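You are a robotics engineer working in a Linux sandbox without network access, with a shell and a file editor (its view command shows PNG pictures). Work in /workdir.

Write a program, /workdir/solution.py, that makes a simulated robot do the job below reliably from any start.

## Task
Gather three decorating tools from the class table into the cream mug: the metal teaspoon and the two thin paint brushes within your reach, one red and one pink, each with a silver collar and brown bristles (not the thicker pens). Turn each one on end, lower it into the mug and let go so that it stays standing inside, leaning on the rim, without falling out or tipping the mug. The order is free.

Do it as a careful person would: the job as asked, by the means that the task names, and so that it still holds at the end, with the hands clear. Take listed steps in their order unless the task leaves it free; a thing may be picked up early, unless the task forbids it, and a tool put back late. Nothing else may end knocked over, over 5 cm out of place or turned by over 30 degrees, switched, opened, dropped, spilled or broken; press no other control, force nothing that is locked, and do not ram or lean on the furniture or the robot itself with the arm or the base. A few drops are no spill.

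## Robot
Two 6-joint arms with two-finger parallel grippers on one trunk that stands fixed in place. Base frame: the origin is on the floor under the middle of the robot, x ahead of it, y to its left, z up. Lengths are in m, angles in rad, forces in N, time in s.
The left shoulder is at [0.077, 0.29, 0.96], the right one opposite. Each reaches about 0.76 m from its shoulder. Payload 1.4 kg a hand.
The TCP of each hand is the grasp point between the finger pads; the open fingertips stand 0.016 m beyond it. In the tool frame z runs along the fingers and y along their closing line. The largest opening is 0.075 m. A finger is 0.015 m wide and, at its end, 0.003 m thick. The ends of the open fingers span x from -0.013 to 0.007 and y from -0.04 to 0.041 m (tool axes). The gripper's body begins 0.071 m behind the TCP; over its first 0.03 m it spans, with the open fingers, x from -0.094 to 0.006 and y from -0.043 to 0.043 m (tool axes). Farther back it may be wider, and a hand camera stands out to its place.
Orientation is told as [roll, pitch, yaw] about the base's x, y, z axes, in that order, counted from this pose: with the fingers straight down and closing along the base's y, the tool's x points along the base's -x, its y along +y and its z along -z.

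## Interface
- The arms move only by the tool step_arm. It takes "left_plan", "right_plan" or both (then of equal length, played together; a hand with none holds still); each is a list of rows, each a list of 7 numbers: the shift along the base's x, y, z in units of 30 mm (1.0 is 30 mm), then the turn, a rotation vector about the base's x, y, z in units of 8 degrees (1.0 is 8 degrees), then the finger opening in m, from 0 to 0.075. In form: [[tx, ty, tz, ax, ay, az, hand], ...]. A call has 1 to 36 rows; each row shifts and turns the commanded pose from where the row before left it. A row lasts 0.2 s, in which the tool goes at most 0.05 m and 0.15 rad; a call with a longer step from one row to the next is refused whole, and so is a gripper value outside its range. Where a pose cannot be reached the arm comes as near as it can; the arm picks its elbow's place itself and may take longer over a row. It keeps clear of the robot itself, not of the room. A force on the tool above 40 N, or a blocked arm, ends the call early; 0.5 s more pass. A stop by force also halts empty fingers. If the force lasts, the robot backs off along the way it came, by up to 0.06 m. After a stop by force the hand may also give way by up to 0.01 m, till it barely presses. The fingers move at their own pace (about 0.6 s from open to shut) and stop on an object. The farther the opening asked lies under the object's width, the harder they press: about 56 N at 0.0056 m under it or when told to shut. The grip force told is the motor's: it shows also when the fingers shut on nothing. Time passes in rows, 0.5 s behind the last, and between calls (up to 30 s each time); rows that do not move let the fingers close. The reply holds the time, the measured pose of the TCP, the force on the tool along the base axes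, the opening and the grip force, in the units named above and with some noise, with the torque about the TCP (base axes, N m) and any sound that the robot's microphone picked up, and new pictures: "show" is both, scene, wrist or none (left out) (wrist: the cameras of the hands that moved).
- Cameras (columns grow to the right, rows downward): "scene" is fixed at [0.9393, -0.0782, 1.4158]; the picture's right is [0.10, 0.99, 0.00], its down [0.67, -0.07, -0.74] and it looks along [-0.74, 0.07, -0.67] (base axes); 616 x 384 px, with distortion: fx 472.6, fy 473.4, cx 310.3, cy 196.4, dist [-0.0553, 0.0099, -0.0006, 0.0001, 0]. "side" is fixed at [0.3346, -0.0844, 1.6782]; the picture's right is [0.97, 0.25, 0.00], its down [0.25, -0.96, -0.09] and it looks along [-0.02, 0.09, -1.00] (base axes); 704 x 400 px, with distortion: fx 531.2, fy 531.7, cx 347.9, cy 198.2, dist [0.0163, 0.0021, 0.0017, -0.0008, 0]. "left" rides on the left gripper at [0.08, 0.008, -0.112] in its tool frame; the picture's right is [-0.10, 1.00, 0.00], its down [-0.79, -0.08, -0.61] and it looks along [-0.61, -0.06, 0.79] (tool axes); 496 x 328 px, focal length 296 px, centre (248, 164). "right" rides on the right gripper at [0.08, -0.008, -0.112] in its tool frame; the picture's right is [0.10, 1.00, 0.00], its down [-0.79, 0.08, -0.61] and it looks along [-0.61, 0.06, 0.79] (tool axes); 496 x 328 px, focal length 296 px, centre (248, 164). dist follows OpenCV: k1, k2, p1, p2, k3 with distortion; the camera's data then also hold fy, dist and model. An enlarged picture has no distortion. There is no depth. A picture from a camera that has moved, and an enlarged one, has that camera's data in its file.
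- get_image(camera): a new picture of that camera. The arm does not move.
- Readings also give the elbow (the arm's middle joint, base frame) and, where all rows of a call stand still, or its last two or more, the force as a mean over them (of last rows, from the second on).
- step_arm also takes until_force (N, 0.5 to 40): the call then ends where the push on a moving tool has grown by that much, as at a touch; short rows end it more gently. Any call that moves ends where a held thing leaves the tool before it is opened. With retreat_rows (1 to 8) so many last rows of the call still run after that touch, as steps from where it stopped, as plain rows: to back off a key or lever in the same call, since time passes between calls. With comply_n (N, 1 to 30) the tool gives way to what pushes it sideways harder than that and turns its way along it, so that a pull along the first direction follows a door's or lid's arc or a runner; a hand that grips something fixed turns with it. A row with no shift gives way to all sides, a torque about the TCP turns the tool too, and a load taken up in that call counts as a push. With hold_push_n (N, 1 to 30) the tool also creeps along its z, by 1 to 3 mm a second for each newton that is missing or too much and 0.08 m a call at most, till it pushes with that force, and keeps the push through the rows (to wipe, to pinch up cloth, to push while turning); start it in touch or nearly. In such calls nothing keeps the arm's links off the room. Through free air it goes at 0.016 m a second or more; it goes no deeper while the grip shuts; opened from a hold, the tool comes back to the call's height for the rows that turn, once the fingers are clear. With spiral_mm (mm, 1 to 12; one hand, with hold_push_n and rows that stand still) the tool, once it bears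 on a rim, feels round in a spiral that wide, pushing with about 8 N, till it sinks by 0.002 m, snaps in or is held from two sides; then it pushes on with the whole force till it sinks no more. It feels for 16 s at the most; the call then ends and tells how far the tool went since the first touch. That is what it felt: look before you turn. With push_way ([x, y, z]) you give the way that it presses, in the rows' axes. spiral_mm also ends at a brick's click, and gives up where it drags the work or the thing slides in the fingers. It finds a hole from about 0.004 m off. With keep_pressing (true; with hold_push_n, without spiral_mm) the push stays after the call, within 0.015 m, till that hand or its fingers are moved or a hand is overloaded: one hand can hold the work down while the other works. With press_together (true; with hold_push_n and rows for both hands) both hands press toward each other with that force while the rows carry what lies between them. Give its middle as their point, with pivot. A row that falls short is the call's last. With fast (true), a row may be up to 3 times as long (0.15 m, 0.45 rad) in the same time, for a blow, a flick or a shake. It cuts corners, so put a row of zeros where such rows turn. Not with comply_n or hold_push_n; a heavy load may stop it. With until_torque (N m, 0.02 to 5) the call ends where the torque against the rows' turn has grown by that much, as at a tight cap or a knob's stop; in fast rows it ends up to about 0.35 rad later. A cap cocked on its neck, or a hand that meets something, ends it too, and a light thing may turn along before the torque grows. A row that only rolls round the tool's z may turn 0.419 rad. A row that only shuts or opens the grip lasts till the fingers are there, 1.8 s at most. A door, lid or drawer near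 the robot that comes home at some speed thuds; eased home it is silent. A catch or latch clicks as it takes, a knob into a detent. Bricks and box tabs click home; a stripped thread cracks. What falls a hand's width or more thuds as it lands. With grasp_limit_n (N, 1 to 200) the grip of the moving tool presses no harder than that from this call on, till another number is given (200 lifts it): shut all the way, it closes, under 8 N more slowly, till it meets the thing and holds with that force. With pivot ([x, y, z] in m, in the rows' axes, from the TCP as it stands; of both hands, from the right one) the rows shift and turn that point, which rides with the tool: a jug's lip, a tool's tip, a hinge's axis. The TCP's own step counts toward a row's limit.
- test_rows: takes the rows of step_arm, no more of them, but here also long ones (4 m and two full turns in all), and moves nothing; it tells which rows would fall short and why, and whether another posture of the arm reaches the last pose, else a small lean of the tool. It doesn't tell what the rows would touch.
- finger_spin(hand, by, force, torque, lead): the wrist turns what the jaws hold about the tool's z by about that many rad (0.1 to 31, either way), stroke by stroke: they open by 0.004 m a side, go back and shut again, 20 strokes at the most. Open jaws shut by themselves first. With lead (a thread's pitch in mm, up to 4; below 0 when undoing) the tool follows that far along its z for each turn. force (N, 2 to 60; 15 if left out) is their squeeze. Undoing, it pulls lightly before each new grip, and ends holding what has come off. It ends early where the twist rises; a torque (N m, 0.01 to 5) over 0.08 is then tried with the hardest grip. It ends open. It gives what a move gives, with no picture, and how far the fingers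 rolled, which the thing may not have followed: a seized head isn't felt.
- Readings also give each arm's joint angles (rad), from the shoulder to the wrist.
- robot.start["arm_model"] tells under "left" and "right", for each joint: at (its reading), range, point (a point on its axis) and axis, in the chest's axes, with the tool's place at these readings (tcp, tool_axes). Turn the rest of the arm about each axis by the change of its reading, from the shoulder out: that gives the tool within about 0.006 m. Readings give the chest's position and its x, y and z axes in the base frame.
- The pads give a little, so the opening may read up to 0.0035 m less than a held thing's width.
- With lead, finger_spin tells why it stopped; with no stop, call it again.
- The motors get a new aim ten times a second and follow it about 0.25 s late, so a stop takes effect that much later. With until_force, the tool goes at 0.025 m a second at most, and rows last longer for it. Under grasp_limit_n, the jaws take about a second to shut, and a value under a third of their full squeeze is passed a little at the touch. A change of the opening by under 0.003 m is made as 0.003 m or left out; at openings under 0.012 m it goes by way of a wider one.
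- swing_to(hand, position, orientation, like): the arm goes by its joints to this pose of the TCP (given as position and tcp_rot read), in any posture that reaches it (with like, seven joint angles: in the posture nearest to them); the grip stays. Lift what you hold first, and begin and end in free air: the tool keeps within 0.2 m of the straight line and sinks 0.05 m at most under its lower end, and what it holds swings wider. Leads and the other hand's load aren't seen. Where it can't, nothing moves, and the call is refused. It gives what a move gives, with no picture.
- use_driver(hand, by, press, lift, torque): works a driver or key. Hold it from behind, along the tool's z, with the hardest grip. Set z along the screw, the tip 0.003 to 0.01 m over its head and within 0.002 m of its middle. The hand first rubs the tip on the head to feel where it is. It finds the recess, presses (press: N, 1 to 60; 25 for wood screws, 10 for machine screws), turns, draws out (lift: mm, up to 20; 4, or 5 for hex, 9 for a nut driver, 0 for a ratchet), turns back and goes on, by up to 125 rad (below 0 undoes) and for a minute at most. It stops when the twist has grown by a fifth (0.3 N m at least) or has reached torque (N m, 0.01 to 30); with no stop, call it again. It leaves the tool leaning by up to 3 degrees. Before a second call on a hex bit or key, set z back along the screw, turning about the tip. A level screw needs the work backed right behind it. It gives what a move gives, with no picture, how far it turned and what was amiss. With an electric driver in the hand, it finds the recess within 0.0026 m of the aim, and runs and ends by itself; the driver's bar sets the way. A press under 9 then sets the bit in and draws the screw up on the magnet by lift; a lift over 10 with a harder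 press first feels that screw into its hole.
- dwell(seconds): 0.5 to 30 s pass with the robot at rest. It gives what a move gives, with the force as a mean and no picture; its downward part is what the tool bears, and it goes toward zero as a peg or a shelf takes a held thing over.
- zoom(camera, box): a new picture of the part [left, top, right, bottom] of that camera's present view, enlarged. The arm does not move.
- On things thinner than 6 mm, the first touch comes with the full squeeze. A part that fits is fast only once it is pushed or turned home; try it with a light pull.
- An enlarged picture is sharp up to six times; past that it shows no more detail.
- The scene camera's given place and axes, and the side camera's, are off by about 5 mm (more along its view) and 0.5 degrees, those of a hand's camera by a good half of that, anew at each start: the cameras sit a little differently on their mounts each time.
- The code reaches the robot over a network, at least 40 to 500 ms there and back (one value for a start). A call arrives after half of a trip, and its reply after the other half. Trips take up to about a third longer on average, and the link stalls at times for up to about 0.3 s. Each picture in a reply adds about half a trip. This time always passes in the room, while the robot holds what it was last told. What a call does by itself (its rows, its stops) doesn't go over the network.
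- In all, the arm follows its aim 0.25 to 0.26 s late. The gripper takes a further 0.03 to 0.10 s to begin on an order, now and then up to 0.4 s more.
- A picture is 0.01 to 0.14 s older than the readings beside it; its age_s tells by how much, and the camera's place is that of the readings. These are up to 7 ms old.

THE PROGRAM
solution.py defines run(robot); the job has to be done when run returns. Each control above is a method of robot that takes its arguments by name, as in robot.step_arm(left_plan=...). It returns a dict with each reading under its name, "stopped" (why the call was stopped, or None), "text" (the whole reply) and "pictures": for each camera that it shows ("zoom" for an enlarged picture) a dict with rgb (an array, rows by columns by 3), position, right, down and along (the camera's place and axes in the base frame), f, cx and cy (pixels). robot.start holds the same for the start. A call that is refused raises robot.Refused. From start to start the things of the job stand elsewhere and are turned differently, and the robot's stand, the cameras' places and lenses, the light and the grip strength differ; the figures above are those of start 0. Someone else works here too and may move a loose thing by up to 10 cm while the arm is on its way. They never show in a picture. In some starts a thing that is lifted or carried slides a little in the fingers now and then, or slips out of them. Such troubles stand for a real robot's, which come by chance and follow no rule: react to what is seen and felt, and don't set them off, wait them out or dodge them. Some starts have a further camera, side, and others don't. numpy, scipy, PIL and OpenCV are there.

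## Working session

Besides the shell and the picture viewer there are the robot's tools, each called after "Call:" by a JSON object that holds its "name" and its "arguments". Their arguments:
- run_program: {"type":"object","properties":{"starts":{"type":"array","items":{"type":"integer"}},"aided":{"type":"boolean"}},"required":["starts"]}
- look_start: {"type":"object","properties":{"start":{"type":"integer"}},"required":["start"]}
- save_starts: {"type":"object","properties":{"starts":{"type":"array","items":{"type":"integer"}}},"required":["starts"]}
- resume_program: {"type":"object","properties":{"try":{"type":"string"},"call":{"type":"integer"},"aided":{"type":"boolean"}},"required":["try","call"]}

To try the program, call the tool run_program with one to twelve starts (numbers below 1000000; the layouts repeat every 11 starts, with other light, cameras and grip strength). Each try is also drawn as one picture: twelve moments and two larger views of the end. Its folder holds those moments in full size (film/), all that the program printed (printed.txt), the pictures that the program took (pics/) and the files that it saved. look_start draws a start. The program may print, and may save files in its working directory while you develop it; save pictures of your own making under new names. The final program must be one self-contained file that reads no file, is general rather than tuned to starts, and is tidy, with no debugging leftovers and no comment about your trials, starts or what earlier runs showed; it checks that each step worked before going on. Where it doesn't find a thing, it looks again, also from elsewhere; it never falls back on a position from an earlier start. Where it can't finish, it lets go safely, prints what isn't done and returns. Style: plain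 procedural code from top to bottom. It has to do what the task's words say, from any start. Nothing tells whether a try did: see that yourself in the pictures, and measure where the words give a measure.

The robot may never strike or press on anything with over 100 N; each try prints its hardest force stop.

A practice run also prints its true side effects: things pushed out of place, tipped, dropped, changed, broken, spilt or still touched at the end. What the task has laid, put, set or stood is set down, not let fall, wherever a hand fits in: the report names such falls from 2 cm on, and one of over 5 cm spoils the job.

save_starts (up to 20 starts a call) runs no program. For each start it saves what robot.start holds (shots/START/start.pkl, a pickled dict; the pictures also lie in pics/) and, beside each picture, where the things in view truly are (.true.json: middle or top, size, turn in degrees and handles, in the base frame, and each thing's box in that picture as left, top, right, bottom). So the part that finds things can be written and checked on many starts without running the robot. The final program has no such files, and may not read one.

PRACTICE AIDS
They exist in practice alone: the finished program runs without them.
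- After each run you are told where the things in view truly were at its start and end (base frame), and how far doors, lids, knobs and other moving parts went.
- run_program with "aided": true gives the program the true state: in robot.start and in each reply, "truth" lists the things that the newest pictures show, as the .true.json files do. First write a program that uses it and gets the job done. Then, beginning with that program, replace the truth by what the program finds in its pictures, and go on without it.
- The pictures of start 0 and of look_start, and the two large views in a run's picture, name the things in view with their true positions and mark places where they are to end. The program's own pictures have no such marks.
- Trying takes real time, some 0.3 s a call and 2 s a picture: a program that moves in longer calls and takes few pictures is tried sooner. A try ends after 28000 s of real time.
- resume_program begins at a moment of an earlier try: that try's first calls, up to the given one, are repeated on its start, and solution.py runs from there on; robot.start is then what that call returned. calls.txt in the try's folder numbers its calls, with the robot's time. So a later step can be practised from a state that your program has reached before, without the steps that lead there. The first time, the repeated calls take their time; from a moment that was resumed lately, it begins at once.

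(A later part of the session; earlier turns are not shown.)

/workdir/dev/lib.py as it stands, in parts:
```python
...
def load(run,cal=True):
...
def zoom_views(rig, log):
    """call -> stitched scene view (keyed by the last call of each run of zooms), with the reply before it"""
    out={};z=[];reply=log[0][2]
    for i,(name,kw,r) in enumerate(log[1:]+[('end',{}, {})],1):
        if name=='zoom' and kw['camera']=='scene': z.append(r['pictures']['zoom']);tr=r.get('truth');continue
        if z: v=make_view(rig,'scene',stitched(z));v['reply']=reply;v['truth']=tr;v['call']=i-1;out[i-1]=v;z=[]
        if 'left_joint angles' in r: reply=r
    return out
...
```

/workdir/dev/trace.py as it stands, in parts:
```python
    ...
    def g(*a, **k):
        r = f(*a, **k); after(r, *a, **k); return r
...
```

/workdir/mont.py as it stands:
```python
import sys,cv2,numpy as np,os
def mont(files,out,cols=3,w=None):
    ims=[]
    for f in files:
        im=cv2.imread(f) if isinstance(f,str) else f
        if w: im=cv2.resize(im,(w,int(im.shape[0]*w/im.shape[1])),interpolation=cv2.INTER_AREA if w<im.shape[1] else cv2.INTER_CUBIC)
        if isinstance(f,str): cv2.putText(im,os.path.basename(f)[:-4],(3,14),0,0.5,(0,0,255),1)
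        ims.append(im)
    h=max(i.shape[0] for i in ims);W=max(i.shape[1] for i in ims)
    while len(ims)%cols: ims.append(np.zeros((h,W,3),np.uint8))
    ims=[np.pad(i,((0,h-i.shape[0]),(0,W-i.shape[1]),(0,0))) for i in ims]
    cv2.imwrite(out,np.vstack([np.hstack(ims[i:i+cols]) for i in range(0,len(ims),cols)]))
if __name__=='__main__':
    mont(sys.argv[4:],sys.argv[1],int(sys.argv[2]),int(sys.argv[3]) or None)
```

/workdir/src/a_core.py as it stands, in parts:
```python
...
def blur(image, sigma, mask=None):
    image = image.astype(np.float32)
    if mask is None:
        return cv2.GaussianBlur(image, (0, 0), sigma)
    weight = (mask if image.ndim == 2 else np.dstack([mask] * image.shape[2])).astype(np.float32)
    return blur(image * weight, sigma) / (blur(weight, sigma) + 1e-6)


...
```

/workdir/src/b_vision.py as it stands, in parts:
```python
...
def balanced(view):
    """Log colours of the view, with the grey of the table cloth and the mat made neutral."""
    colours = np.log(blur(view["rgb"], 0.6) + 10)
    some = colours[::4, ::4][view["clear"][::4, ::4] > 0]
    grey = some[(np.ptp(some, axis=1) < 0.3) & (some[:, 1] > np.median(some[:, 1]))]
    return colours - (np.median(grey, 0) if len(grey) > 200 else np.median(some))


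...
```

View /workdir/v/m.png

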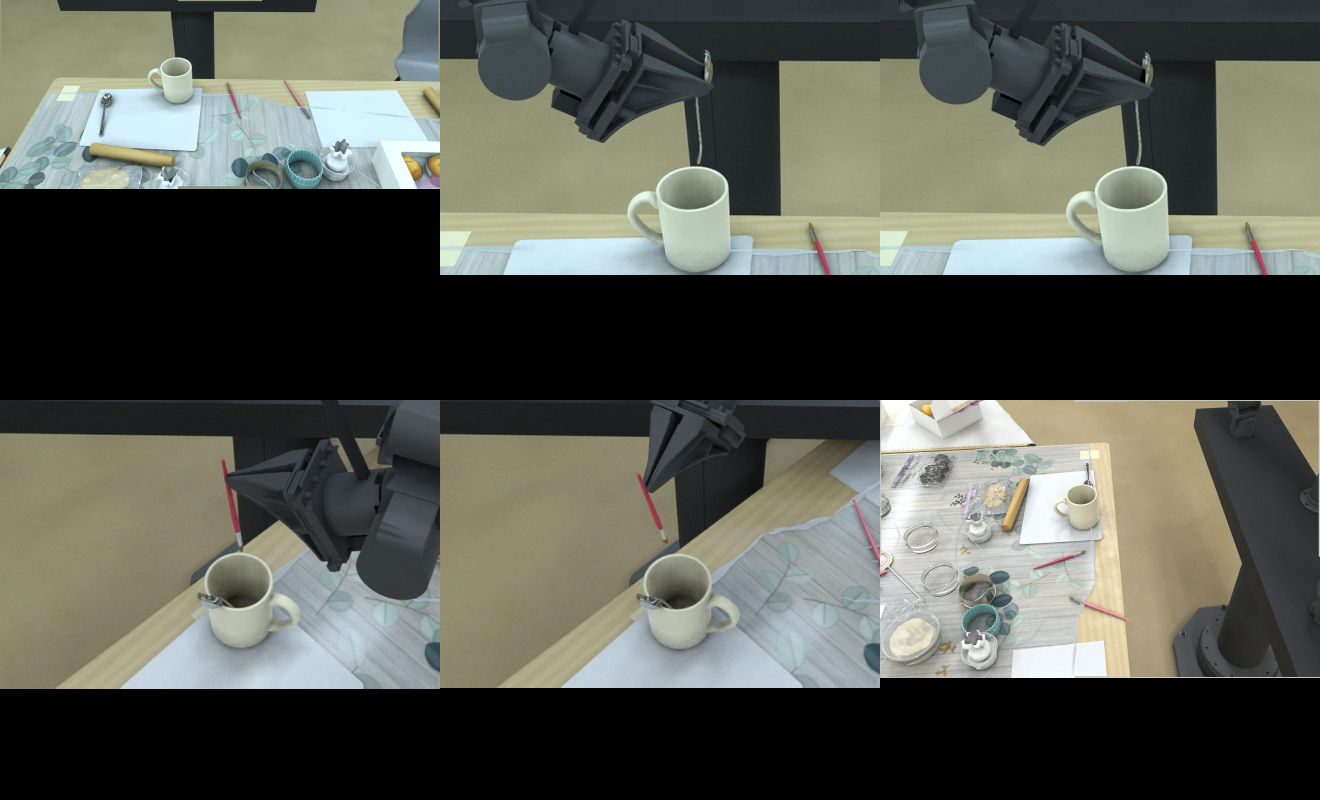

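```bash
cd /workdir && cat > t28.py <<'E'
exec(open('dev/lib.py').read())
def est(v):
    c=np.log(blur(v['rgb'],0.6)+10);return (c-balanced(v))[0,0]
def bluest(v):
    some=np.log(v['rgb'][::4,::4][v['clear'][::4,::4]>0]+10);some=some[some.max(1)<np.log(260)]
    return np.median(some[some[:,2]>np.percentile(some[:,2],75)],0)
ch=lambda g:np.round([100*(g[0]-g[1]),100*(g[1]-g[2])]).astype(int)
for run in['012_start25','012_start26','012_start20','012_start27','010_start21','009_start9','009_start1']:
    rig,views,log=load(run);Z=zoom_views(rig,log)
    print(run)
    for cam in('scene','left','right'):
        vs=[v for v in Z.values() if v['rgb'].shape[1]>900] if cam=='scene' else [v for v in views if v['camera']==cam]
        vs=vs[:9];print('  ',cam,'old',' '.join('%d/%d'%tuple(ch(est(v))) for v in vs),' new',' '.join('%d/%d'%tuple(ch(bluest(v))) for v in vs))
E
python3 t28.py
```

```text
012_start25
   scene old -7/-1 -8/-1 -7/-1 -7/-1 -7/-1 -7/-1 -7/-1 -7/-1 -7/-1  new -11/-2 -11/-2 -11/-1 -11/-1 -11/-1 -11/-1 -11/-1 -11/-1 -11/-1
   left old 1/6 -1/4 0/9 2/6 3/12 2/6 -2/3 -2/2 1/4  new -3/3 -2/4 -2/5 -2/3 -1/4 -1/3 -2/1 -2/0 -2/1
   right old 2/5 -1/9 1/8 -1/4 -3/1 -3/2 -2/1 -3/2 -1/4  new -2/2 -2/3 -2/4 -2/2 -2/1 -3/0 -2/1 -3/0 -3/1
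012_start26
   scene old -4/-1 -4/-1 -4/-1 -4/-1 -4/-1 -4/-1 -4/-1  new -6/-3 -6/-2 -6/-3 -5/-2 -6/-2 -6/-3 -5/-3
   left old 3/1 4/2 2/-1 2/2 2/4 2/2 2/3 1/3 2/1  new 2/0 3/2 1/-1 1/-1 2/2 1/0 2/2 2/1 2/1
   right old 2/2 2/0 0/-3 2/0 0/-2 0/-2 1/0 0/1 -1/1  new -1/-1 0/-1 -1/-3 0/-1 0/-3 -1/-3 -1/-2 1/-1 0/0
012_start20
   scene old 0/5 0/5 0/5 0/5 0/5 0/5  new -1/2 -1/2 -1/3 -1/3 -1/2 -1/2
   left old 5/7 5/7 5/6 5/6 5/7 5/6  new 4/7 5/7 4/4 4/3 5/4 4/4
   right old 1/3 2/3 2/5 -1/0 -2/-1 3/3 3/4 1/7 3/6  new -2/0 -1/0 0/2 -2/-1 -2/-1 -1/6 -1/0 6/4 -1/1
012_start27
   scene old -6/1 -6/1 -6/1 -6/1 -6/1  new -8/0 -8/0 -8/0 -8/0 -8/0
   left old 4/7 5/9 3/6 5/8 5/9 4/6 4/6 4/4 4/6  new 4/5 5/11 4/9 5/8 5/8 4/4 4/4 3/4 4/4
   right old 4/8 4/7 4/6 3/5 4/7 4/7  new 3/7 4/7 3/5 3/5 3/5 4/6
010_start21
   scene old 3/7 3/7 3/7 3/7 3/7  new 3/7 3/7 3/7 3/7 3/7
   left old -2/3 0/2 0/3 -5/-1 -5/-1 -3/2  new -5/0 -5/-1 -5/0 -5/-1 -6/-1 -4/0
   right old 0/7 0/4 0/4 1/4 0/1 1/4 1/6 1/4 1/4  new 0/5 -1/4 0/2 0/2 1/5 0/4 0/5 0/3 0/3
009_start9
   scene old 2/4 2/4 2/4 2/4 2/4 2/4  new 1/2 1/2 1/2 1/2 1/2 1/2
   left old 1/8 0/6 0/7 1/6 3/6 4/7 0/6 0/6 0/6  new 0/7 0/6 0/5 -1/2 4/6 1/4 -1/6 0/4 0/3
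   right old 3/8 4/11 4/9 3/6 4/6 4/6 3/6 4/7 4/7  new 3/8 3/7 5/9 3/5 3/5 3/5 3/5 3/6 3/5
009_start1
   scene old 0/7 0/9 0/8 0/8 0/9 0/9 0/9  new 0/7 0/7 0/7 0/7 -1/7 -1/7 0/7
   left old 0/7 1/8 1/8 2/9 2/8 1/9 0/3 0/1 0/4  new 0/5 1/8 1/8 1/8 1/9 1/9 11/29 11/30 8/26
   right old -1/6 -1/5 -3/5 -3/2 -3/2 -3/1 -2/2 -1/3 -2/2  new -2/5 -3/2 -3/2 -3/1 -3/1 -3/1 -3/1 -3/2 -3/2
```

```bash
cd /workdir && ls && wc -l src/* && cat src/a_core.py
```

```text
ba.py
build.py
calls.py
dev
feas.py
fit.py
geo.py
kin.py
lay.py
mkbench.py
mont.py
pics
runs
shots
show.py
solution.py
src
start0
summ.py
t1.py
t10.py
t11.py
t12.py
t13.py
t14.py
t15.py
t16.py
t17.py
t18.py
t19.py
t2.py
t20.py
t21.py
t22.py
t23.py
t24.py
t25.py
t26.py
t27.py
t28.py
t3.py
t4.py
t5.py
t6.py
t7.py
t8.py
t8s.py
t9.py
tips.py
v
  413 src/a_core.py
  289 src/b_vision.py
  259 src/c_plan.py
  129 src/d_act.py
  201 src/e_run.py
 1291 total
"""Stand the teaspoon and the two thin paint brushes in the cream mug."""
import cv2
import numpy as np
from scipy.optimize import least_squares
from scipy.spatial.transform import Rotation

TABLE = 0.73
UP = np.array([0.0, 0.0, 1.0])
SIDE = {"left": 1, "right": -1}


# ---------------------------------------------------------------- geometry

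def turn(vector):
    return Rotation.from_rotvec(vector).as_matrix()


def heading(angle):
    return np.stack([np.cos(angle), np.sin(angle), 0.0 * angle], -1)


def norm(vector):
    return np.linalg.norm(vector, axis=-1)


def grid(*values):
    """All combinations of the given values, one flat array for each."""
    return [a.ravel() for a in np.meshgrid(*values, indexing="ij")]


def hand_axes(yaw, tilt, roll):
    """Tool axes that look along yaw, with the fingers tilted forward and rolled sideways."""
    angles = np.stack(np.broadcast_arrays(-tilt, roll, yaw), -1)
    return Rotation.from_euler("yxz", angles).as_matrix() @ np.diag([-1.0, 1.0, -1.0])


# -------------------------------------------------------------- kinematics
# Both arms are described by the same six angles: swing, shoulder, elbow, wrist pitch,
# wrist yaw and roll. All functions take batches.

UPPER_ARM, FOREARM, FOREARM_BEND, WRIST_LINK, SHOULDER_OUT = 0.264, 0.2522, 0.2408, 0.0739, 0.02
WRIST_TO_TCP = np.array([0.044, 0.0, 0.1665])
JOINT_LOW = np.radians([-100, -60, 24, -76, 14, -111])
JOINT_HIGH = np.radians([100, 105, 150, 76, 166, 111])
LOW_WEIGHT = np.array([1, 1, 0.2, 1, 1, 1])


def shoulder(hand):
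    return np.array([0.06, 0.3 * SIDE[hand], 0.96])


def tool_pose(hand, q):
    swing, lift, elbow, pitch, yaw, roll = np.moveaxis(q, -1, 0)[..., None]
    out, across = heading(swing[..., 0]), heading(swing[..., 0] + np.pi / 2)
    upper, fore, link = (np.sin(a) * out + np.cos(a) * UP
                         for a in (lift, lift + elbow - FOREARM_BEND, lift + elbow + pitch))
    wrist = shoulder(hand) + SHOULDER_OUT * out + UPPER_ARM * upper + FOREARM * fore + WRIST_LINK * link
    z = np.sin(yaw) * link + np.cos(yaw) * across
    y = np.sin(yaw) * across - np.cos(yaw) * link
    x = np.cross(y, z)
    axes = np.stack([np.cos(roll) * x - np.sin(roll) * y, np.sin(roll) * x + np.cos(roll) * y, z], -1)
    return wrist + axes @ WRIST_TO_TCP, axes


def joints_for(hand, position, axes):
    """Joint angles that give a tool pose; beyond reach, those of the stretched arm."""
    wrist = position - axes @ WRIST_TO_TCP - shoulder(hand)
    swing = np.arctan2(wrist[..., 1], wrist[..., 0])
    out = np.einsum("...i,...ij->...j", heading(swing), axes)
    across = np.einsum("...i,...ij->...j", heading(swing + np.pi / 2), axes)
    link = np.arctan2(out[..., 2], axes[..., 2, 2]) % (2 * np.pi)
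    reach = norm(wrist[..., :2]) - SHOULDER_OUT - WRIST_LINK * np.sin(link)
    rise = wrist[..., 2] - WRIST_LINK * np.cos(link)
    cosine = (reach ** 2 + rise ** 2 - UPPER_ARM ** 2 - FOREARM ** 2) / (2 * UPPER_ARM * FOREARM)
    bend = np.arccos(np.clip(cosine, -1, 1))
    lift = np.arctan2(reach, rise) - np.arctan2(FOREARM * np.sin(bend), UPPER_ARM + FOREARM * np.cos(bend))
    elbow = bend + FOREARM_BEND
    yaw = np.arccos(np.clip(across[..., 2], -1, 1))
    return np.stack([swing, lift, elbow, link - lift - elbow, yaw, np.arctan2(-across[..., 0], across[..., 1])], -1)


def joint_room(q):
    """Room of the tightest joint, negative outside its range. A nearly stretched elbow has little reach to give."""
    return np.minimum((q - JOINT_LOW) * LOW_WEIGHT, JOINT_HIGH - q).min(-1)


# ----------------------------------------------------------------- cameras
# A view is a picture with its camera's calibrated place ("at") and axes.

def project(view, points):
    local = (np.asarray(points) - view["at"]) @ view["axes"]
    depth = np.maximum(local[..., 2], 1e-3)
    return np.stack([view["f"] * local[..., 0] / depth + view["cx"],
                     view["f"] * local[..., 1] / depth + view["cy"]], -1)


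def on_plane(view, pixels, height):
    """Where the rays through the pixels meet a level plane."""
    pixels = np.asarray(pixels, float)
    local = np.stack([(pixels[..., 0] - view["cx"]) / view["f"], (pixels[..., 1] - view["cy"]) / view["f"],
                      np.ones(pixels.shape[:-1])], -1)
    rays = local @ view["axes"].T
    return view["at"] + rays * ((height - view["at"][2]) / np.minimum(rays[..., 2], -0.02))[..., None]


def sample(view, image, points):
    """Values of an image of the view at a two-dimensional array of points, and which of them it shows."""
    pixels = (project(view, points) - 0.5).astype(np.float32)
    shown = cv2.remap(view["clear"], pixels, None, cv2.INTER_NEAREST) > 0
    return cv2.remap(image, pixels, None, cv2.INTER_LINEAR, borderMode=cv2.BORDER_REPLICATE), shown


def plane_points(centre, half, step, height):
    """A square grid on a level plane: x grows with the column, y with the row."""
    offsets = step * np.arange(-round(half / step), round(half / step) + 1)
    x, y = np.meshgrid(centre[0] + offsets, centre[1] + offsets)
    return np.stack([x, y, np.full_like(x, height)], -1)


def blur(image, sigma, mask=None):
    image = image.astype(np.float32)
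    if mask is None:
        return cv2.GaussianBlur(image, (0, 0), sigma)
    weight = (mask if image.ndim == 2 else np.dstack([mask] * image.shape[2])).astype(np.float32)
    return blur(image * weight, sigma) / (blur(weight, sigma) + 1e-6)


def disc(radius):
    return cv2.getStructuringElement(cv2.MORPH_ELLIPSE, (2 * radius + 1, 2 * radius + 1))


# ---------------------------------------------------------- the hand's shape
# In the tool frame. The fingers are wedges: straight on the camera's side, sloping on the other.

FINGER_EDGE = np.array([[0.006, 0.016], [0.006, 0.0], [0.006, -0.015], [0.006, -0.03], [0.006, -0.045],
                        [-0.006, 0.016], [-0.014, 0.008], [-0.022, 0.0], [-0.032, -0.01], [-0.042, -0.02],
                        [-0.054, -0.03], [-0.072, -0.043], [-0.097, -0.051]])
CARRIAGE = np.stack(grid([-0.097, -0.065, -0.03, 0.006], [-0.046, -0.023, 0.0, 0.023, 0.046], [-0.056, -0.085]), -1)
CAMERA_MOUNT = np.array([[0.03, 0.0, -0.118], [0.055, 0.0, -0.118], [0.075, 0.0, -0.118], [0.088, 0.0, -0.138]]
                        + [[x, y, z] for x, z in ((0.088, -0.107), (0.104, -0.123)) for y in (-0.02, 0.0, 0.02)])
WRIST = np.stack(grid([-0.075, -0.044, -0.013], [-0.03, 0.03], [-0.12, -0.16, -0.2]), -1)
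WIDE_OPEN = 0.075


def finger_thickness(z):
    return np.interp(z, [-0.043, -0.009, 0.016], [0.027, 0.007, 0.003])


def finger_points(opening, sign):
    x, z = FINGER_EDGE.T
    return np.concatenate([np.stack([x, sign * (opening / 2 + share * finger_thickness(z)), z], -1) for share in (0, 1)])


def hand_points(opening):
    return np.concatenate([finger_points(opening, 1), finger_points(opening, -1), CARRIAGE, CAMERA_MOUNT, WRIST])


def gap_to_box(points, low, high):
    outside = np.maximum(np.subtract(low, points), np.subtract(points, high))
    return norm(np.maximum(outside, 0)) + np.minimum(outside.max(-1), 0)


def gap_to_hand(position, axes, opening, points):
    """Distance of each of the points from the solid hand, for a batch of poses."""
    local = (points - position[..., None, :]) @ axes
    x, y, z = np.moveaxis(local, -1, 0)
    slope = np.interp(z, FINGER_EDGE[:4:-1, 1], FINGER_EDGE[:4:-1, 0])
    fingers = np.max([z - 0.016, -0.056 - z, x - 0.006, 0.7 * (slope - x), np.abs(y) - opening / 2 - finger_thickness(z)], 0)
    return np.min([fingers] + [gap_to_box(local, part.min(0), part.max(0)) for part in (CARRIAGE, CAMERA_MOUNT, WRIST)], 0)


def placed(position, axes, points):
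    """Points of the tool frame in the base frame, for a batch of poses."""
    return position[..., None, :] + points @ np.swapaxes(axes, -1, -2)


# ------------------------------------------------------------- calibration
# The motors' angles and the cameras' mounts are all a little off. One error vector holds
# the scene camera's turn and shift and, for each arm, six joint offsets and its camera's
# turn and shift. Each hand picture of the table is matched with the scene camera's and refines it.

SCENE_ERROR = slice(0, 6)
JOINT_ERROR = {"left": slice(6, 12), "right": slice(18, 24)}
MOUNT_ERROR = {"left": slice(12, 18), "right": slice(24, 30)}
ERROR_SPREAD = np.array([0.008] * 3 + [0.006] * 3 + 2 * ([0.012, 0.02, 0.02, 0.05, 0.04, 0.04] + [0.005] * 3 + [0.004] * 3))
JOINT_PLAY = np.radians([0.15, 0.2, 0.2, 0.35, 0.35, 0.3])
SHARPNESS = 0.00075
FINGERTIPS = np.array([[0.0055, -0.0387, 0.0155], [0.0055, 0.0387, 0.0155]])


def read_joints(reply, hand):
    swing, lift, _, elbow, pitch, yaw, roll = reply[hand + "_joint angles"]
    side = SIDE[hand]
    return np.array([-side * swing, lift, elbow, pitch, np.pi / 2 - side * (yaw - np.pi / 2), side * roll])


def picture_axes(picture):
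    return Rotation.from_matrix(np.stack([picture["right"], picture["down"], picture["along"]], -1)).as_matrix()


def make_rig(robot):
    """Everything that is known about the robot and the table."""
    rig = {"robot": robot, "reply": robot.start, "error": np.zeros(30), "doubt": np.diag(ERROR_SPREAD ** 2),
           "mount": {}, "opening": {}, "hands": list(SIDE), "mug": None, "standing": {}}
    for hand in SIDE:
        picture = robot.start["pictures"][hand]
        position, axes = tool_pose(hand, read_joints(robot.start, hand))
        rig["mount"][hand] = ((picture["position"] - position) @ axes, axes.T @ picture_axes(picture))
        rig["opening"][hand] = float(np.clip(robot.start[hand + "_opening"], 0, WIDE_OPEN))
    return rig


def true_joints(rig, hand):
    return read_joints(rig["reply"], hand) + rig["error"][JOINT_ERROR[hand]]


def calibrated(rig, view, error=None):
    """The view with its camera placed by the given, or else the present, calibration."""
    error = rig["error"] if error is None else error
    hand = view["camera"]
    if hand == "scene":
        slip = error[SCENE_ERROR]
        return dict(view, at=view["position"] + slip[3:], axes=turn(slip[:3]) @ view["given_axes"])
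    slip = error[MOUNT_ERROR[hand]]
    position, axes = tool_pose(hand, view["joints"] + error[JOINT_ERROR[hand]])
    offset, mount_axes = rig["mount"][hand]
    return dict(view, at=position + axes @ (offset + slip[3:]), axes=axes @ turn(slip[:3]) @ mount_axes,
                tool=(position, axes))


def make_view(rig, camera, picture):
    """A calibrated view, with a mask of the pixels that a hand camera's own fingers leave clear."""
    clear = picture.get("filled", np.ones(picture["rgb"].shape[:2])).astype(np.uint8)
    view = dict(picture, camera=camera, given_axes=picture_axes(picture), clear=clear, rgb=picture["rgb"].astype(np.float32))
    if camera != "scene":
        view["joints"] = read_joints(rig["reply"], camera)
    view = calibrated(rig, view)
    if camera != "scene":
        opening = rig["reply"][camera + "_opening"]
        for part in (finger_points(opening, 1), finger_points(opening, -1), CARRIAGE * [1, 1.6, 1]):
            outline = cv2.convexHull(project(view, placed(*view["tool"], part)).astype(np.int32))
            cv2.fillConvexPoly(view["clear"], outline, 0)
        view["clear"] = cv2.erode(view["clear"], disc(3))
    return view


def hand_view(rig, hand):
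    step(rig, hand, [[0.0] * 6 + [rig["opening"][hand]]], show="wrist")
    return make_view(rig, hand, rig["reply"]["pictures"][hand])


def stitched(tiles):
    """Enlarged pictures from one camera joined into one, with their exposures evened out."""
    size, f = np.array(tiles[0]["rgb"].shape[1::-1]), tiles[0]["f"]
    corners = np.array([(np.outer([0, 1], size) - [tile["cx"], tile["cy"]]) * f / tile["f"] for tile in tiles])
    low = corners.min((0, 1))
    width, height = np.ceil(corners.max((0, 1)) - low).astype(int)
    ramp = np.outer(*(np.minimum(np.arange(n), np.arange(n)[::-1]) + 0.5 for n in size[::-1]))
    total, weight = np.zeros((height, width, 3), np.float32), np.zeros((height, width, 1), np.float32)
    for tile, corner in zip(tiles, corners):
        scale = f / tile["f"]
        placing = np.c_[scale * np.eye(2), corner[0] - low + (scale - 1) / 2]
        rgb = cv2.warpAffine(tile["rgb"].astype(np.float32), placing, (width, height), borderMode=cv2.BORDER_REPLICATE)
        share = cv2.warpAffine(ramp.astype(np.float32), placing, (width, height))[..., None]
        both = (share * weight)[..., 0] > 0
        gain = np.median((total[both] / weight[both] + 1) / (rgb[both] + 1), 0) if both.any() else 1
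        total, weight = total + gain * rgb * share, weight + share
    rgb = np.where(weight > 0.1, total / (weight + 1e-6), np.median(tiles[0]["rgb"], (0, 1)))
    return dict(tiles[0], rgb=rgb, cx=-low[0], cy=-low[1], filled=weight[..., 0] > 0.1)


def scene_view(rig, points):
    """A sharp picture from the scene camera that covers the points, as far as it sees them."""
    whole = make_view(rig, "scene", rig["robot"].start["pictures"]["scene"])
    size, pixels = np.array(whole["rgb"].shape[1::-1]), project(whole, points)
    part = size / np.clip(norm(points.mean(0) - whole["at"]) / whole["f"] / SHARPNESS, 1, 6)
    spare = np.maximum(part - np.ptp(pixels, axis=0), 0) / 2
    first, last = np.clip([pixels.min(0) - spare, pixels.max(0) + spare - part], 0, size - part)
    counts = np.ceil((last - first) / (0.88 * part) - 0.05).astype(int) + 1
    corners = np.stack(grid(*map(np.linspace, first, last, counts)), -1)
    tiles = [rig["robot"].zoom(camera="scene", box=np.r_[corner, corner + part].tolist())["pictures"]["zoom"]
             for corner in corners]
    return make_view(rig, "scene", stitched(tiles))


def refine(rig, misfit):
    """Fold a measurement into the calibration, unless it disagrees with what is known."""
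    root = np.linalg.cholesky(rig["doubt"])
    fit = least_squares(lambda v: np.r_[v, misfit(rig["error"] + root @ v)], np.zeros(30), method="lm")
    if norm(fit.x) > 7:
        return False
    rig["error"] = rig["error"] + root @ fit.x
    rig["doubt"] = root @ np.linalg.inv(fit.jac.T @ fit.jac) @ root.T
    return True


def texture(view, points):
    """Fine pattern of the table, free of the cameras' brightness, and where it is seen."""
    colours, seen = sample(view, view["rgb"], points)
    light = np.log(colours.mean(2) + 10)
    return np.tanh((blur(light, 1, seen) - blur(light, 5, seen)) / 0.05) * seen, seen


def table_matches(rig, view, step_size, reach):
    """Pairs of table points, as the hand camera and as the scene camera place the same patch."""
    middle = on_plane(view, [view["cx"], view["cy"] / 2], TABLE)
    points = plane_points(middle, 0.22 + reach * step_size, step_size, TABLE)
    own, seen = texture(view, points)
    known, _ = texture(calibrated(rig, rig["survey"]), points)
    patch = 13
    seen &= norm(points - view["at"]) < 4 * (view["at"][2] - TABLE)
    seen = cv2.erode(seen.astype(np.uint8), np.ones((2 * patch + 5, 2 * patch + 5)))
    places = np.arange(patch + reach, len(points) - patch - reach, 8)
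    pairs = []
    for row, col in zip(*grid(places, places)):
        if not seen[row, col]:
            continue
        piece = own[row - patch:row + patch + 1, col - patch:col + patch + 1]
        area = known[row - patch - reach:row + patch + reach + 1, col - patch - reach:col + patch + reach + 1]
        fit = cv2.matchTemplate(area, piece, cv2.TM_CCOEFF_NORMED)
        _, best, _, (x, y) = cv2.minMaxLoc(fit)
        if best < 0.55 or not (1 < x < 2 * reach - 1 and 1 < y < 2 * reach - 1):
            continue
        near = fit[y - 2:y + 3, x - 2:x + 3]
        if best - max(near[::4].max(), near[:, ::4].max()) < 0.03:
            continue
        fine = [(a - b) / (2 * (a + b - 2 * best) - 1e-9) for a, b in (near[2, 1:4:2], near[1:4:2, 2])]
        pairs.append([points[row, col], points[row, col] + step_size * np.r_[np.add([x, y], fine) - reach, 0]])
    return np.reshape(pairs, (-1, 2, 3))


def register(rig, view, coarse=False):
    """Refine the calibration with a hand view of the table. Gives the corrected view, or None."""
    joints = JOINT_ERROR[view["camera"]]
    rig["doubt"][joints, joints] += np.diag(JOINT_PLAY ** 2)
    before = rig["error"], rig["doubt"]
    scene = calibrated(rig, rig["survey"])
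    for step_size, reach in ([(0.002, 32)] if coarse else []) + [(0.001, 14), (0.001, 5)]:
        view, scene = calibrated(rig, view), calibrated(rig, scene)
        pairs = table_matches(rig, view, step_size, reach)
        rig["error"], rig["doubt"] = before
        if len(pairs) < 12:
            return None
        _, agree = cv2.findHomography(pairs[:, 0, :2] / step_size, pairs[:, 1, :2] / step_size, cv2.RANSAC, 1.2)
        pairs = pairs[agree.ravel() > 0]
        if len(pairs) < 12:
            return None
        own, known = project(view, pairs[:, 0]), project(scene, pairs[:, 1])
        noise = 0.5 * step_size * np.sqrt(len(pairs) / 12)

        def misfit(error):
            apart = on_plane(calibrated(rig, view, error), own, TABLE) - on_plane(calibrated(rig, scene, error), known, TABLE)
            return apart[:, :2].ravel() / noise

        if not refine(rig, misfit):
            return None
    return calibrated(rig, view)


def register_fingertips(rig, views):
    """Find the open fingertips in several views of one hand camera and refine its mount."""
    brightest = np.max([blur(view["rgb"].max(2), 0.6) for view in views], 0)
    view, found = calibrated(rig, views[-1]), []
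    for col, row in project(view, placed(*view["tool"], FINGERTIPS)).astype(int):
        window = cv2.resize(brightest[row - 24:row + 32, col - 24:col + 24], None, fx=4, fy=4, interpolation=cv2.INTER_CUBIC)
        dark = window < (np.percentile(window, 3) + np.percentile(window, 70)) / 2
        _, labels = cv2.connectedComponents(cv2.morphologyEx(dark.astype(np.uint8), cv2.MORPH_OPEN, disc(4)))
        rows, cols = np.nonzero(labels == np.bincount(labels[-1], labels[-1] > 0).argmax())
        found.append([col - 24 + (cols[rows < rows.min() + 5].mean() + 0.5) / 4, row - 24 + rows.min() / 4])

    def misfit(error):
        moved = calibrated(rig, view, error)
        return (project(moved, placed(*moved["tool"], FINGERTIPS)) - found).ravel() / 0.6

    return refine(rig, misfit)


# ------------------------------------------------------------------ motion

def step(rig, hand, rows, **options):
    """Play rows on one arm; gives the reason for a stop, or None."""
    rows = np.array(rows, float).tolist()
    for first in range(0, len(rows), 36):
        try:
            rig["reply"] = rig["robot"].step_arm(**{hand + "_plan": rows[first:first + 36]}, **options)
        except rig["robot"].Refused as refusal:
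            return f"the move was refused: {refusal}"
        if rig["reply"]["stopped"]:
            return rig["reply"]["stopped"]
    return None


def turns_between(axes):
    return Rotation.from_matrix(axes[1:] @ np.swapaxes(axes[:-1], 1, 2)).as_rotvec()


def follow(rig, hand, waypoints, pace=0.04, **options):
    """Move through true joint positions, by at most pace metres a row."""
    corners = np.vstack([true_joints(rig, hand), waypoints])
    path = np.concatenate([np.linspace(a, b, 30) for a, b in zip(corners, corners[1:])])
    positions, axes = tool_pose(hand, path)
    effort = np.maximum(norm(np.diff(positions, axis=0)) / pace, norm(turns_between(axes)) / min(5 * pace, 0.13))
    progress = np.r_[0, np.cumsum(effort)]
    marks = np.linspace(0, progress[-1], int(progress[-1]) + 2)
    path = np.stack([np.interp(marks, progress, joint) for joint in path.T], -1)
    positions, axes = tool_pose(hand, path - rig["error"][JOINT_ERROR[hand]])
    rows = np.c_[np.diff(positions, axis=0) / 0.03, turns_between(axes) / np.radians(8), np.full(len(path) - 1, rig["opening"][hand])]
    return step(rig, hand, rows, **options)


def set_opening(rig, hand, opening, **options):
    rig["opening"][hand] = opening
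    return step(rig, hand, [[0.0] * 6 + [opening]] * 2, **options)
```

```bash
cd /workdir && cat src/b_vision.py
```

```text
# ----------------------------------------------------------- seeing the tools
# A tool's pose is the place of its tail end and the unit vector toward its head.

LENGTH = {"teaspoon": 0.140, "red brush": 0.135, "pink brush": 0.155}
LYING_HEIGHT = {"teaspoon": TABLE + 0.009, "red brush": TABLE + 0.0035, "pink brush": TABLE + 0.0035}
BOWL_MIDDLE = 0.1175
SPOON_ARCH = [0, 0.022, 0.085, 0.1], [-0.0055, -0.007, 0.006, 0.0005]
SPOON_OUTLINE = [np.stack([along, side * np.interp(along, [0.015, 0.08], [0.004, 0.0015]), np.interp(along, *SPOON_ARCH)], -1)
                 for along in [np.linspace(0.002, 0.09, 10)] for side in (1, -1)]
SPOON_OUTLINE.append([BOWL_MIDDLE, 0, 0.0005] + [0.023, 0.0145, 0] * heading(np.linspace(-2.8, 2.8, 21)))
PAINT, REDNESS, THIN, GLINT = range(4)
EDGE = 0.05


def soft(value, low, high):
    return np.clip((value - low) / (high - low), 0, 1)


def balanced(view):
    """Log colours of the view, with the grey of the table cloth and the mat made neutral."""
    colours = np.log(blur(view["rgb"], 0.6) + 10)
    some = colours[::4, ::4][view["clear"][::4, ::4] > 0]
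    grey = some[(np.ptp(some, axis=1) < 0.3) & (some[:, 1] > np.median(some[:, 1]))]
    return colours - (np.median(grey, 0) if len(grey) > 200 else np.median(some))


def standing_out(colours, size):
    """How far each pixel's log colour lies from the median of its surround."""
    levels = np.clip(64 * colours + 190, 0, 255).astype(np.uint8)
    return cv2.absdiff(levels, cv2.medianBlur(levels, 2 * int(size / 2) + 3)).max(2) / 64


def with_marks(view, spot, before=None):
    """The view with maps of its edges and of how much each pixel looks like paint, is red, is thin and glints.

    With an earlier view from the same place, the things that have not changed are left out.
    """
    millimetre = 0.001 * view["f"] / norm(spot - view["at"])
    colours = balanced(view)
    red, green, blue = colours.transpose(2, 0, 1)
    paint = soft(np.minimum(red - green, red + blue - 2 * green), 0.06, 0.36)
    tint = blur(np.dstack([red - green, green - blue]), 2 * millimetre)
    steel = (soft(tint[..., 0], -0.14, -0.05) * soft(tint[..., 0], 0.3, 0.18) * soft(tint[..., 1], 0.55, 0.35)
             * soft(blur(green, 2 * millimetre), -1.6, -1.1))
    if before is not None:
        scale = view["f"] / before["f"]
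        shift = [view[key] - scale * before[key] + (scale - 1) / 2 for key in ("cx", "cy")]
        change = colours - cv2.warpAffine(balanced(before), np.c_[scale * np.eye(2), shift], green.shape[::-1])
        colours, steel = change - np.median(change, (0, 1)), 1
        paint = paint * soft(np.abs(colours).max(2), 0.1, 0.25)
    thin = np.tanh(blur(standing_out(colours, 20 * millimetre), 0.8 * millimetre) / 0.2) * (1 - paint)
    glint = steel * np.tanh(blur(standing_out(colours, 10 * millimetre), 2.5 * millimetre) / 0.15)
    down, right = np.gradient(blur(colours, 0.25 * millimetre), 1 / millimetre, axis=(0, 1))
    edges = blur(np.dstack([part.mean(2) for part in (down ** 2 - right ** 2, -2 * down * right, down ** 2 + right ** 2)]),
                 0.8 * millimetre)
    return dict(view, marks=np.dstack([paint, (red - green) / 0.15, thin, glint]).astype(np.float32),
                edges=edges[..., :2] / (edges[..., 2:] + EDGE ** 2))


def tool_parts(name):
    """Each part's mark, stations along the tool, offsets of its inside and surround, and weight.

    A negative weight stands for places where the mark has to be absent.
    """
    length = LENGTH[name]
    if name == "teaspoon":
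        return [(THIN, np.linspace(0.003, 0.088, 10), 0.0015, 0.01, 0.7),
                (GLINT, np.linspace(0.105, 0.131, 4), 0.007, 0.024, 1),
                (THIN, np.array([-0.013, -0.009, -0.005]), 0.0, 0.01, -0.5)]
    return [(PAINT, np.linspace(0.003, length - 0.037, 16), 0.001, 0.007, 1),
            (THIN, length - np.array([0.028, 0.023, 0.018]), 0.001, 0.008, 0.2),
            (REDNESS, length - np.array([0.009, 0.006]), 0.0, 0.007, 0.4),
            (PAINT, np.r_[-0.008, -0.003, length - np.array([0.031, 0.025, 0.019])], 0.0, 0.02, -1)]


def outline_match(view, points, in_sight):
    """How well the picture's edges run along each of the lines of points."""
    middles = (points[:, 1:] + points[:, :-1]) / 2
    edges, seen = sample(view, view["edges"], middles)
    run = np.diff(project(view, points), axis=1) @ [1, 1j]
    agreement = np.real((edges @ [1, -1j]) * (run / (np.abs(run) + 1e-6)) ** 2)
    return np.maximum(np.where(seen & in_sight(middles), agreement, 0.2).mean(1), 0)


def likeness(view, name, tails, ways, ups, in_sight=lambda points: True):
    """How well a marked view shows the tool in each of the poses, from 0 to 1."""
    across = np.cross(tails - view["at"], ways)
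    across /= norm(across)[:, None]
    result = np.ones(len(tails))
    for mark, stations, inside, outside, weight in tool_parts(name):
        arch = np.interp(stations, *SPOON_ARCH) * (name == "teaspoon")
        spine = tails[:, None] + stations[:, None] * ways[:, None] + arch[:, None] * ups[:, None]
        points = spine[:, :, None] + np.array([-inside, inside, -outside, outside])[:, None] * across[:, None, None]
        values, shown = sample(view, view["marks"], points.reshape(len(tails), -1, 3))
        values, shown = values.reshape(len(tails), -1, 4, 4), shown.reshape(len(tails), -1, 4)
        seen = shown[..., :2].all(-1) & in_sight(spine)
        contrast = np.clip(values[..., :2, mark].mean(-1) - (values[..., 2:, mark] * shown[..., 2:]).max(-1), 0, 1)
        evidence = np.where(seen, contrast if weight > 0 else 1 - contrast, 0.3 if weight > 0 else 0.8).mean(1)
        if mark == PAINT and weight > 0:
            redder = soft((values[..., :2, REDNESS].mean(-1) * seen).max(1), 3.5, 4.4)
            evidence *= 0.5 + 0.5 * (redder if name == "red brush" else 1 - redder)
        result *= 1 - abs(weight) * (1 - evidence)
    if name == "teaspoon":
        axes = np.stack(np.broadcast_arrays(ways, np.cross(ups, ways), ups), -1)
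        left, right, bowl = (outline_match(view, placed(tails, axes, line), in_sight) for line in SPOON_OUTLINE)
        result = np.sqrt(result * (left + right) / 2 * soft(bowl, 0.1, 0.7))
    return result


def best_fit(score, guesses, steps, keep=6):
    """Improve the best few guesses on ever finer grids; gives the best values and their score."""
    scores = np.concatenate([score(guesses[i:i + 4000]) for i in range(0, len(guesses), 4000)])
    nudges = np.stack(grid(*[step * np.array([0, -2, -1, 1, 2]) if step else [0] for step in steps]), -1)
    found = []
    for _ in range(keep):
        values = guesses[scores.argmax()]
        scores[(np.abs(guesses - values) <= 5 * np.array(steps)).all(1)] = -1
        for scale in (2, 1, 1, 0.5, 0.25):
            tried = score(values + scale * nudges)
            values = values + scale * nudges[tried.argmax()]
        found.append((values, tried.max()))
    return max(found, key=lambda fit: fit[1])


def fit_lying(view, name, anchor, guesses):
    """The best pose on the table, from guesses of the angle and of the place of a point at anchor from the tail."""
    def poses(values):
        ways = heading(values[:, 2])
        return np.c_[values[:, :2], np.full(len(values), LYING_HEIGHT[name])] - anchor * ways, ways

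    values, score = best_fit(lambda v: likeness(view, name, *poses(v), UP[None]), guesses, [0.0015, 0.0015, 0.02])
    tails, ways = poses(values[None])
    return (tails[0], ways[0]), score


def find_lying(view, name, centre, half):
    """The tool on the table within a square: its pose and its likeness."""
    view = with_marks(view, centre)
    points = plane_points(centre, half, 0.002, LYING_HEIGHT[name])
    marks, seen = sample(view, view["marks"], points)
    if name == "teaspoon":
        anchor, mark = BOWL_MIDDLE, blur(marks[..., GLINT] * seen, 4) - blur(marks[..., GLINT] * seen, 12)
        likely = (mark > 0.2) & (mark > 0.9 * cv2.dilate(mark, disc(5)))
    else:
        anchor, mark = LENGTH[name] / 2, marks[..., PAINT] * seen
        likely = (mark > 0.6) & (cv2.blur(mark, (13, 13)) < 0.6)
    likely &= within_reach(points)
    if not likely.any():
        return None, 0.0
    spots = points[likely][np.argsort(-mark[likely])[:1200]]
    index, angle = grid(np.arange(len(spots)), np.radians(np.arange(0, 360, 3)))
    return fit_lying(view, name, anchor, np.c_[spots[index, :2], angle])


def refind_lying(view, name, tail, way):
    """The tool close to where it was seen before: its pose and its likeness."""
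    along, aside, angle = grid(np.linspace(-0.018, 0.018, 13), np.linspace(-0.012, 0.012, 13), np.linspace(-0.1, 0.1, 7))
    middles = tail + (LENGTH[name] / 2 + along[:, None]) * way + aside[:, None] * np.cross(UP, way)
    guesses = np.c_[middles[:, :2], np.arctan2(way[1], way[0]) + angle]
    return fit_lying(with_marks(view, middles.mean(0)), name, LENGTH[name] / 2, guesses)


def within_reach(points):
    return np.minimum(*(norm(points - shoulder(hand)) for hand in SIDE)) < 0.8


# ------------------------------------------------------------- seeing the mug

MUG_FLOOR, MUG_RIM, MUG_INNER, MUG_OUTER = TABLE + 0.009, TABLE + 0.097, 0.035, 0.039
HANDLE_TOP, HANDLE_OUT = TABLE + 0.086, 0.077
AROUND = heading(np.radians(np.arange(0, 360, 10)))


def cream_marks(view):
    """Maps of the brightness and of how well the colour fits the mug's glaze."""
    red, green, blue = balanced(view).transpose(2, 0, 1)
    warm, yellow = blur(red - green, 1), blur(green - blue, 1)
    cream = soft(yellow, 0.03, 0.08) * soft(yellow, 0.28, 0.22) * soft(warm, -0.05, -0.01) * soft(warm, 0.13, 0.09)
    return np.dstack([green, cream]).astype(np.float32)


def find_mug(view, centre, half):
    """The mug within a square, by its bright rim round a shaded inside: the middle of its foot and its likeness."""
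    marks = cream_marks(view)

    def score(values):
        middles = np.c_[values, np.full(len(values), MUG_RIM)][:, None]
        (rim, rim_seen), (wall, seen), (deep, _) = (sample(view, marks, middles + radius * AROUND)
                                                    for radius in (0.037, 0.0325, 0.026))
        evidence = np.tanh(np.maximum(rim[..., 0] - wall[..., 0], 0) / 0.25) * np.maximum(wall[..., 1], deep[..., 1])
        return np.where(rim_seen & seen, evidence, 0.15).mean(1)

    points = plane_points(centre, half, 0.003, MUG_RIM)
    inside, seen = sample(view, marks, points)
    likely = (cv2.dilate(blur(inside[..., 1] * seen, 4), disc(5)) > 0.3) & within_reach(points)
    if not likely.any():
        return None, 0.0
    values, best = best_fit(score, points[likely][:, :2], [0.0015, 0.0015])
    return np.r_[values, TABLE], best


# ------------------------------------------- seeing tools in the hand and the mug

def past_mug(view, mug, points):
    """Which of the points the mug's wall does not hide."""
    rays = view["at"] - points
    at_rim = points + rays * (np.maximum(MUG_RIM - points[..., 2], 0) / rays[..., 2])[..., None]
    inside = norm((points - mug)[..., :2]) < MUG_OUTER
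    return (points[..., 2] > MUG_RIM) | (inside == (norm((at_rim - mug)[..., :2]) < MUG_OUTER - 0.004 * inside))


def without(view, points):
    """The view with the part masked that a solid body round the points covers."""
    return dict(view, clear=cv2.fillConvexPoly(view["clear"].copy(), cv2.convexHull(project(view, points).astype(np.int32)), 0))


def ends(name, foot, rise, head_up):
    """Tail and way of a tool that is given by its lower end."""
    return (foot, rise) if head_up else (foot + LENGTH[name] * rise, -rise)


def find_held(view, before, name, grip, pose, opening, mug):
    """The grip that a view shows, as the tool may have slid and turned between the pads, and its likeness."""
    position, axes = pose
    view = with_marks(view, position, before)
    pinch = grip["foot"] + (LENGTH[name] - 0.02) * grip["rise"]
    spread = np.array([0.7, 0.06, 0.025, 0.025])
    for part in (finger_points(opening, 1), finger_points(opening, -1), CARRIAGE, WRIST):
        if norm(placed(position, axes, part).mean(0) - view["at"]) < norm(position - view["at"]) + 0.01:
            view = without(view, placed(position, axes, part))

    def grips(values):
        swing = turn(values[:, :1] * [0, 1, 0])
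        rise, up = swing @ grip["rise"], swing @ grip["up"]
        return pinch + values[:, 2:3] * [0, 1, 0] + values[:, 3:] * up - (LENGTH[name] - 0.02 + values[:, 1:2]) * rise, rise, up

    def score(values):
        foot, rise, up = (vector @ axes.T for vector in grips(values))
        found = likeness(view, name, *ends(name, position + foot, rise, grip["by_head"]), up, lambda p: past_mug(view, mug, p))
        return found / (1 + norm(values / spread) ** 2)

    guesses = np.stack(grid(np.linspace(-1.5, 1.5, 101), np.linspace(-0.03, 0.03, 11), *[np.linspace(-0.009, 0.009, 7)] * 2), -1)
    values, best = best_fit(score, guesses, [0.015, 0.002, 0.001, 0.001])
    foot, rise, up = grips(values[None])
    return dict(grip, foot=foot[0], rise=rise[0], up=up[0]), best * (1 + norm(values / spread) ** 2)


def rim_cover(view, mug, angles):
    """How surely something dark covers the bright rim in each of the directions, seen from above."""
    around = np.radians(np.arange(0, 360, 3))
    ring = mug + (MUG_RIM - TABLE) * UP + np.array([0.036, 0.037, 0.038])[:, None, None] * heading(around)
    colours, seen = sample(view, balanced(view), ring)
    light = colours[..., 1].max(0)
    cover = np.where(seen.all(0), soft(np.median(light) - light, 0.12, 0.33), 0.3)
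    return np.interp(angles, around, np.max([np.roll(cover, shift) for shift in range(-3, 4)], 0), period=2 * np.pi)


def leaning(feet, toward, out):
    """Feet and rises, counted from the mug's place, of tools that lean on the rim in the given directions."""
    feet = np.c_[feet, np.full(len(feet), MUG_FLOOR + 0.002 - TABLE)]
    rises = (MUG_RIM - TABLE) * UP + out * heading(toward) - feet
    return feet, rises / norm(rises)[:, None]


def find_standing(views, mugs, name, expected):
    """The tool in the mug, from views with the mug's place in each: how it leans on the rim, and its likeness."""
    views = [with_marks(view, mug + 0.06 * UP) for view, mug in zip(views, mugs)]
    angles = np.radians(np.arange(0, 360, 5))
    cover = np.prod([np.ones(len(angles))] + [rim_cover(view, mug, angles) for view, mug in zip(views, mugs) if view["camera"] != "scene"], 0)

    def seen(values):
        feet, rises = leaning(values[:, :2], values[:, 2], values[:, 3:4])
        ups = np.cross(rises, heading(values[:, 2] + np.pi / 2 * values[:, 4]))
        ups /= norm(ups)[:, None]
        found = [likeness(view, name, *ends(name, mug + feet, rises, expected["by_head"]), ups, lambda p: past_mug(view, mug, p))
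                 * soft(norm(np.cross(rises, view["at"] - mug - feet)) / norm(view["at"] - mug), 0.03, 0.15)
                 for view, mug in zip(views, mugs)]
        possible = (norm(values[:, :2]) < MUG_INNER) & (np.abs(values[:, 3] - 0.03) < 0.01)
        return np.mean(found, 0) * np.interp(values[:, 2], angles, cover, period=2 * np.pi) * possible, feet, rises

    def score(values):
        found, _, rises = seen(values)
        return found / (1 + norm(rises - expected["rise"]) ** 2)

    across = np.linspace(-0.03, 0.03, 11)
    guesses = np.stack(grid(across, across, angles, [0.03], range(4 if name == "teaspoon" else 1)), -1)
    values, _ = best_fit(score, guesses[norm(guesses[:, :2]) < MUG_INNER], [0.002, 0.002, 0.04, 0.002, 0])
    found, feet, rises = seen(values[None])
    return dict(expected, foot=feet[0], rise=rises[0]), found[0]
```

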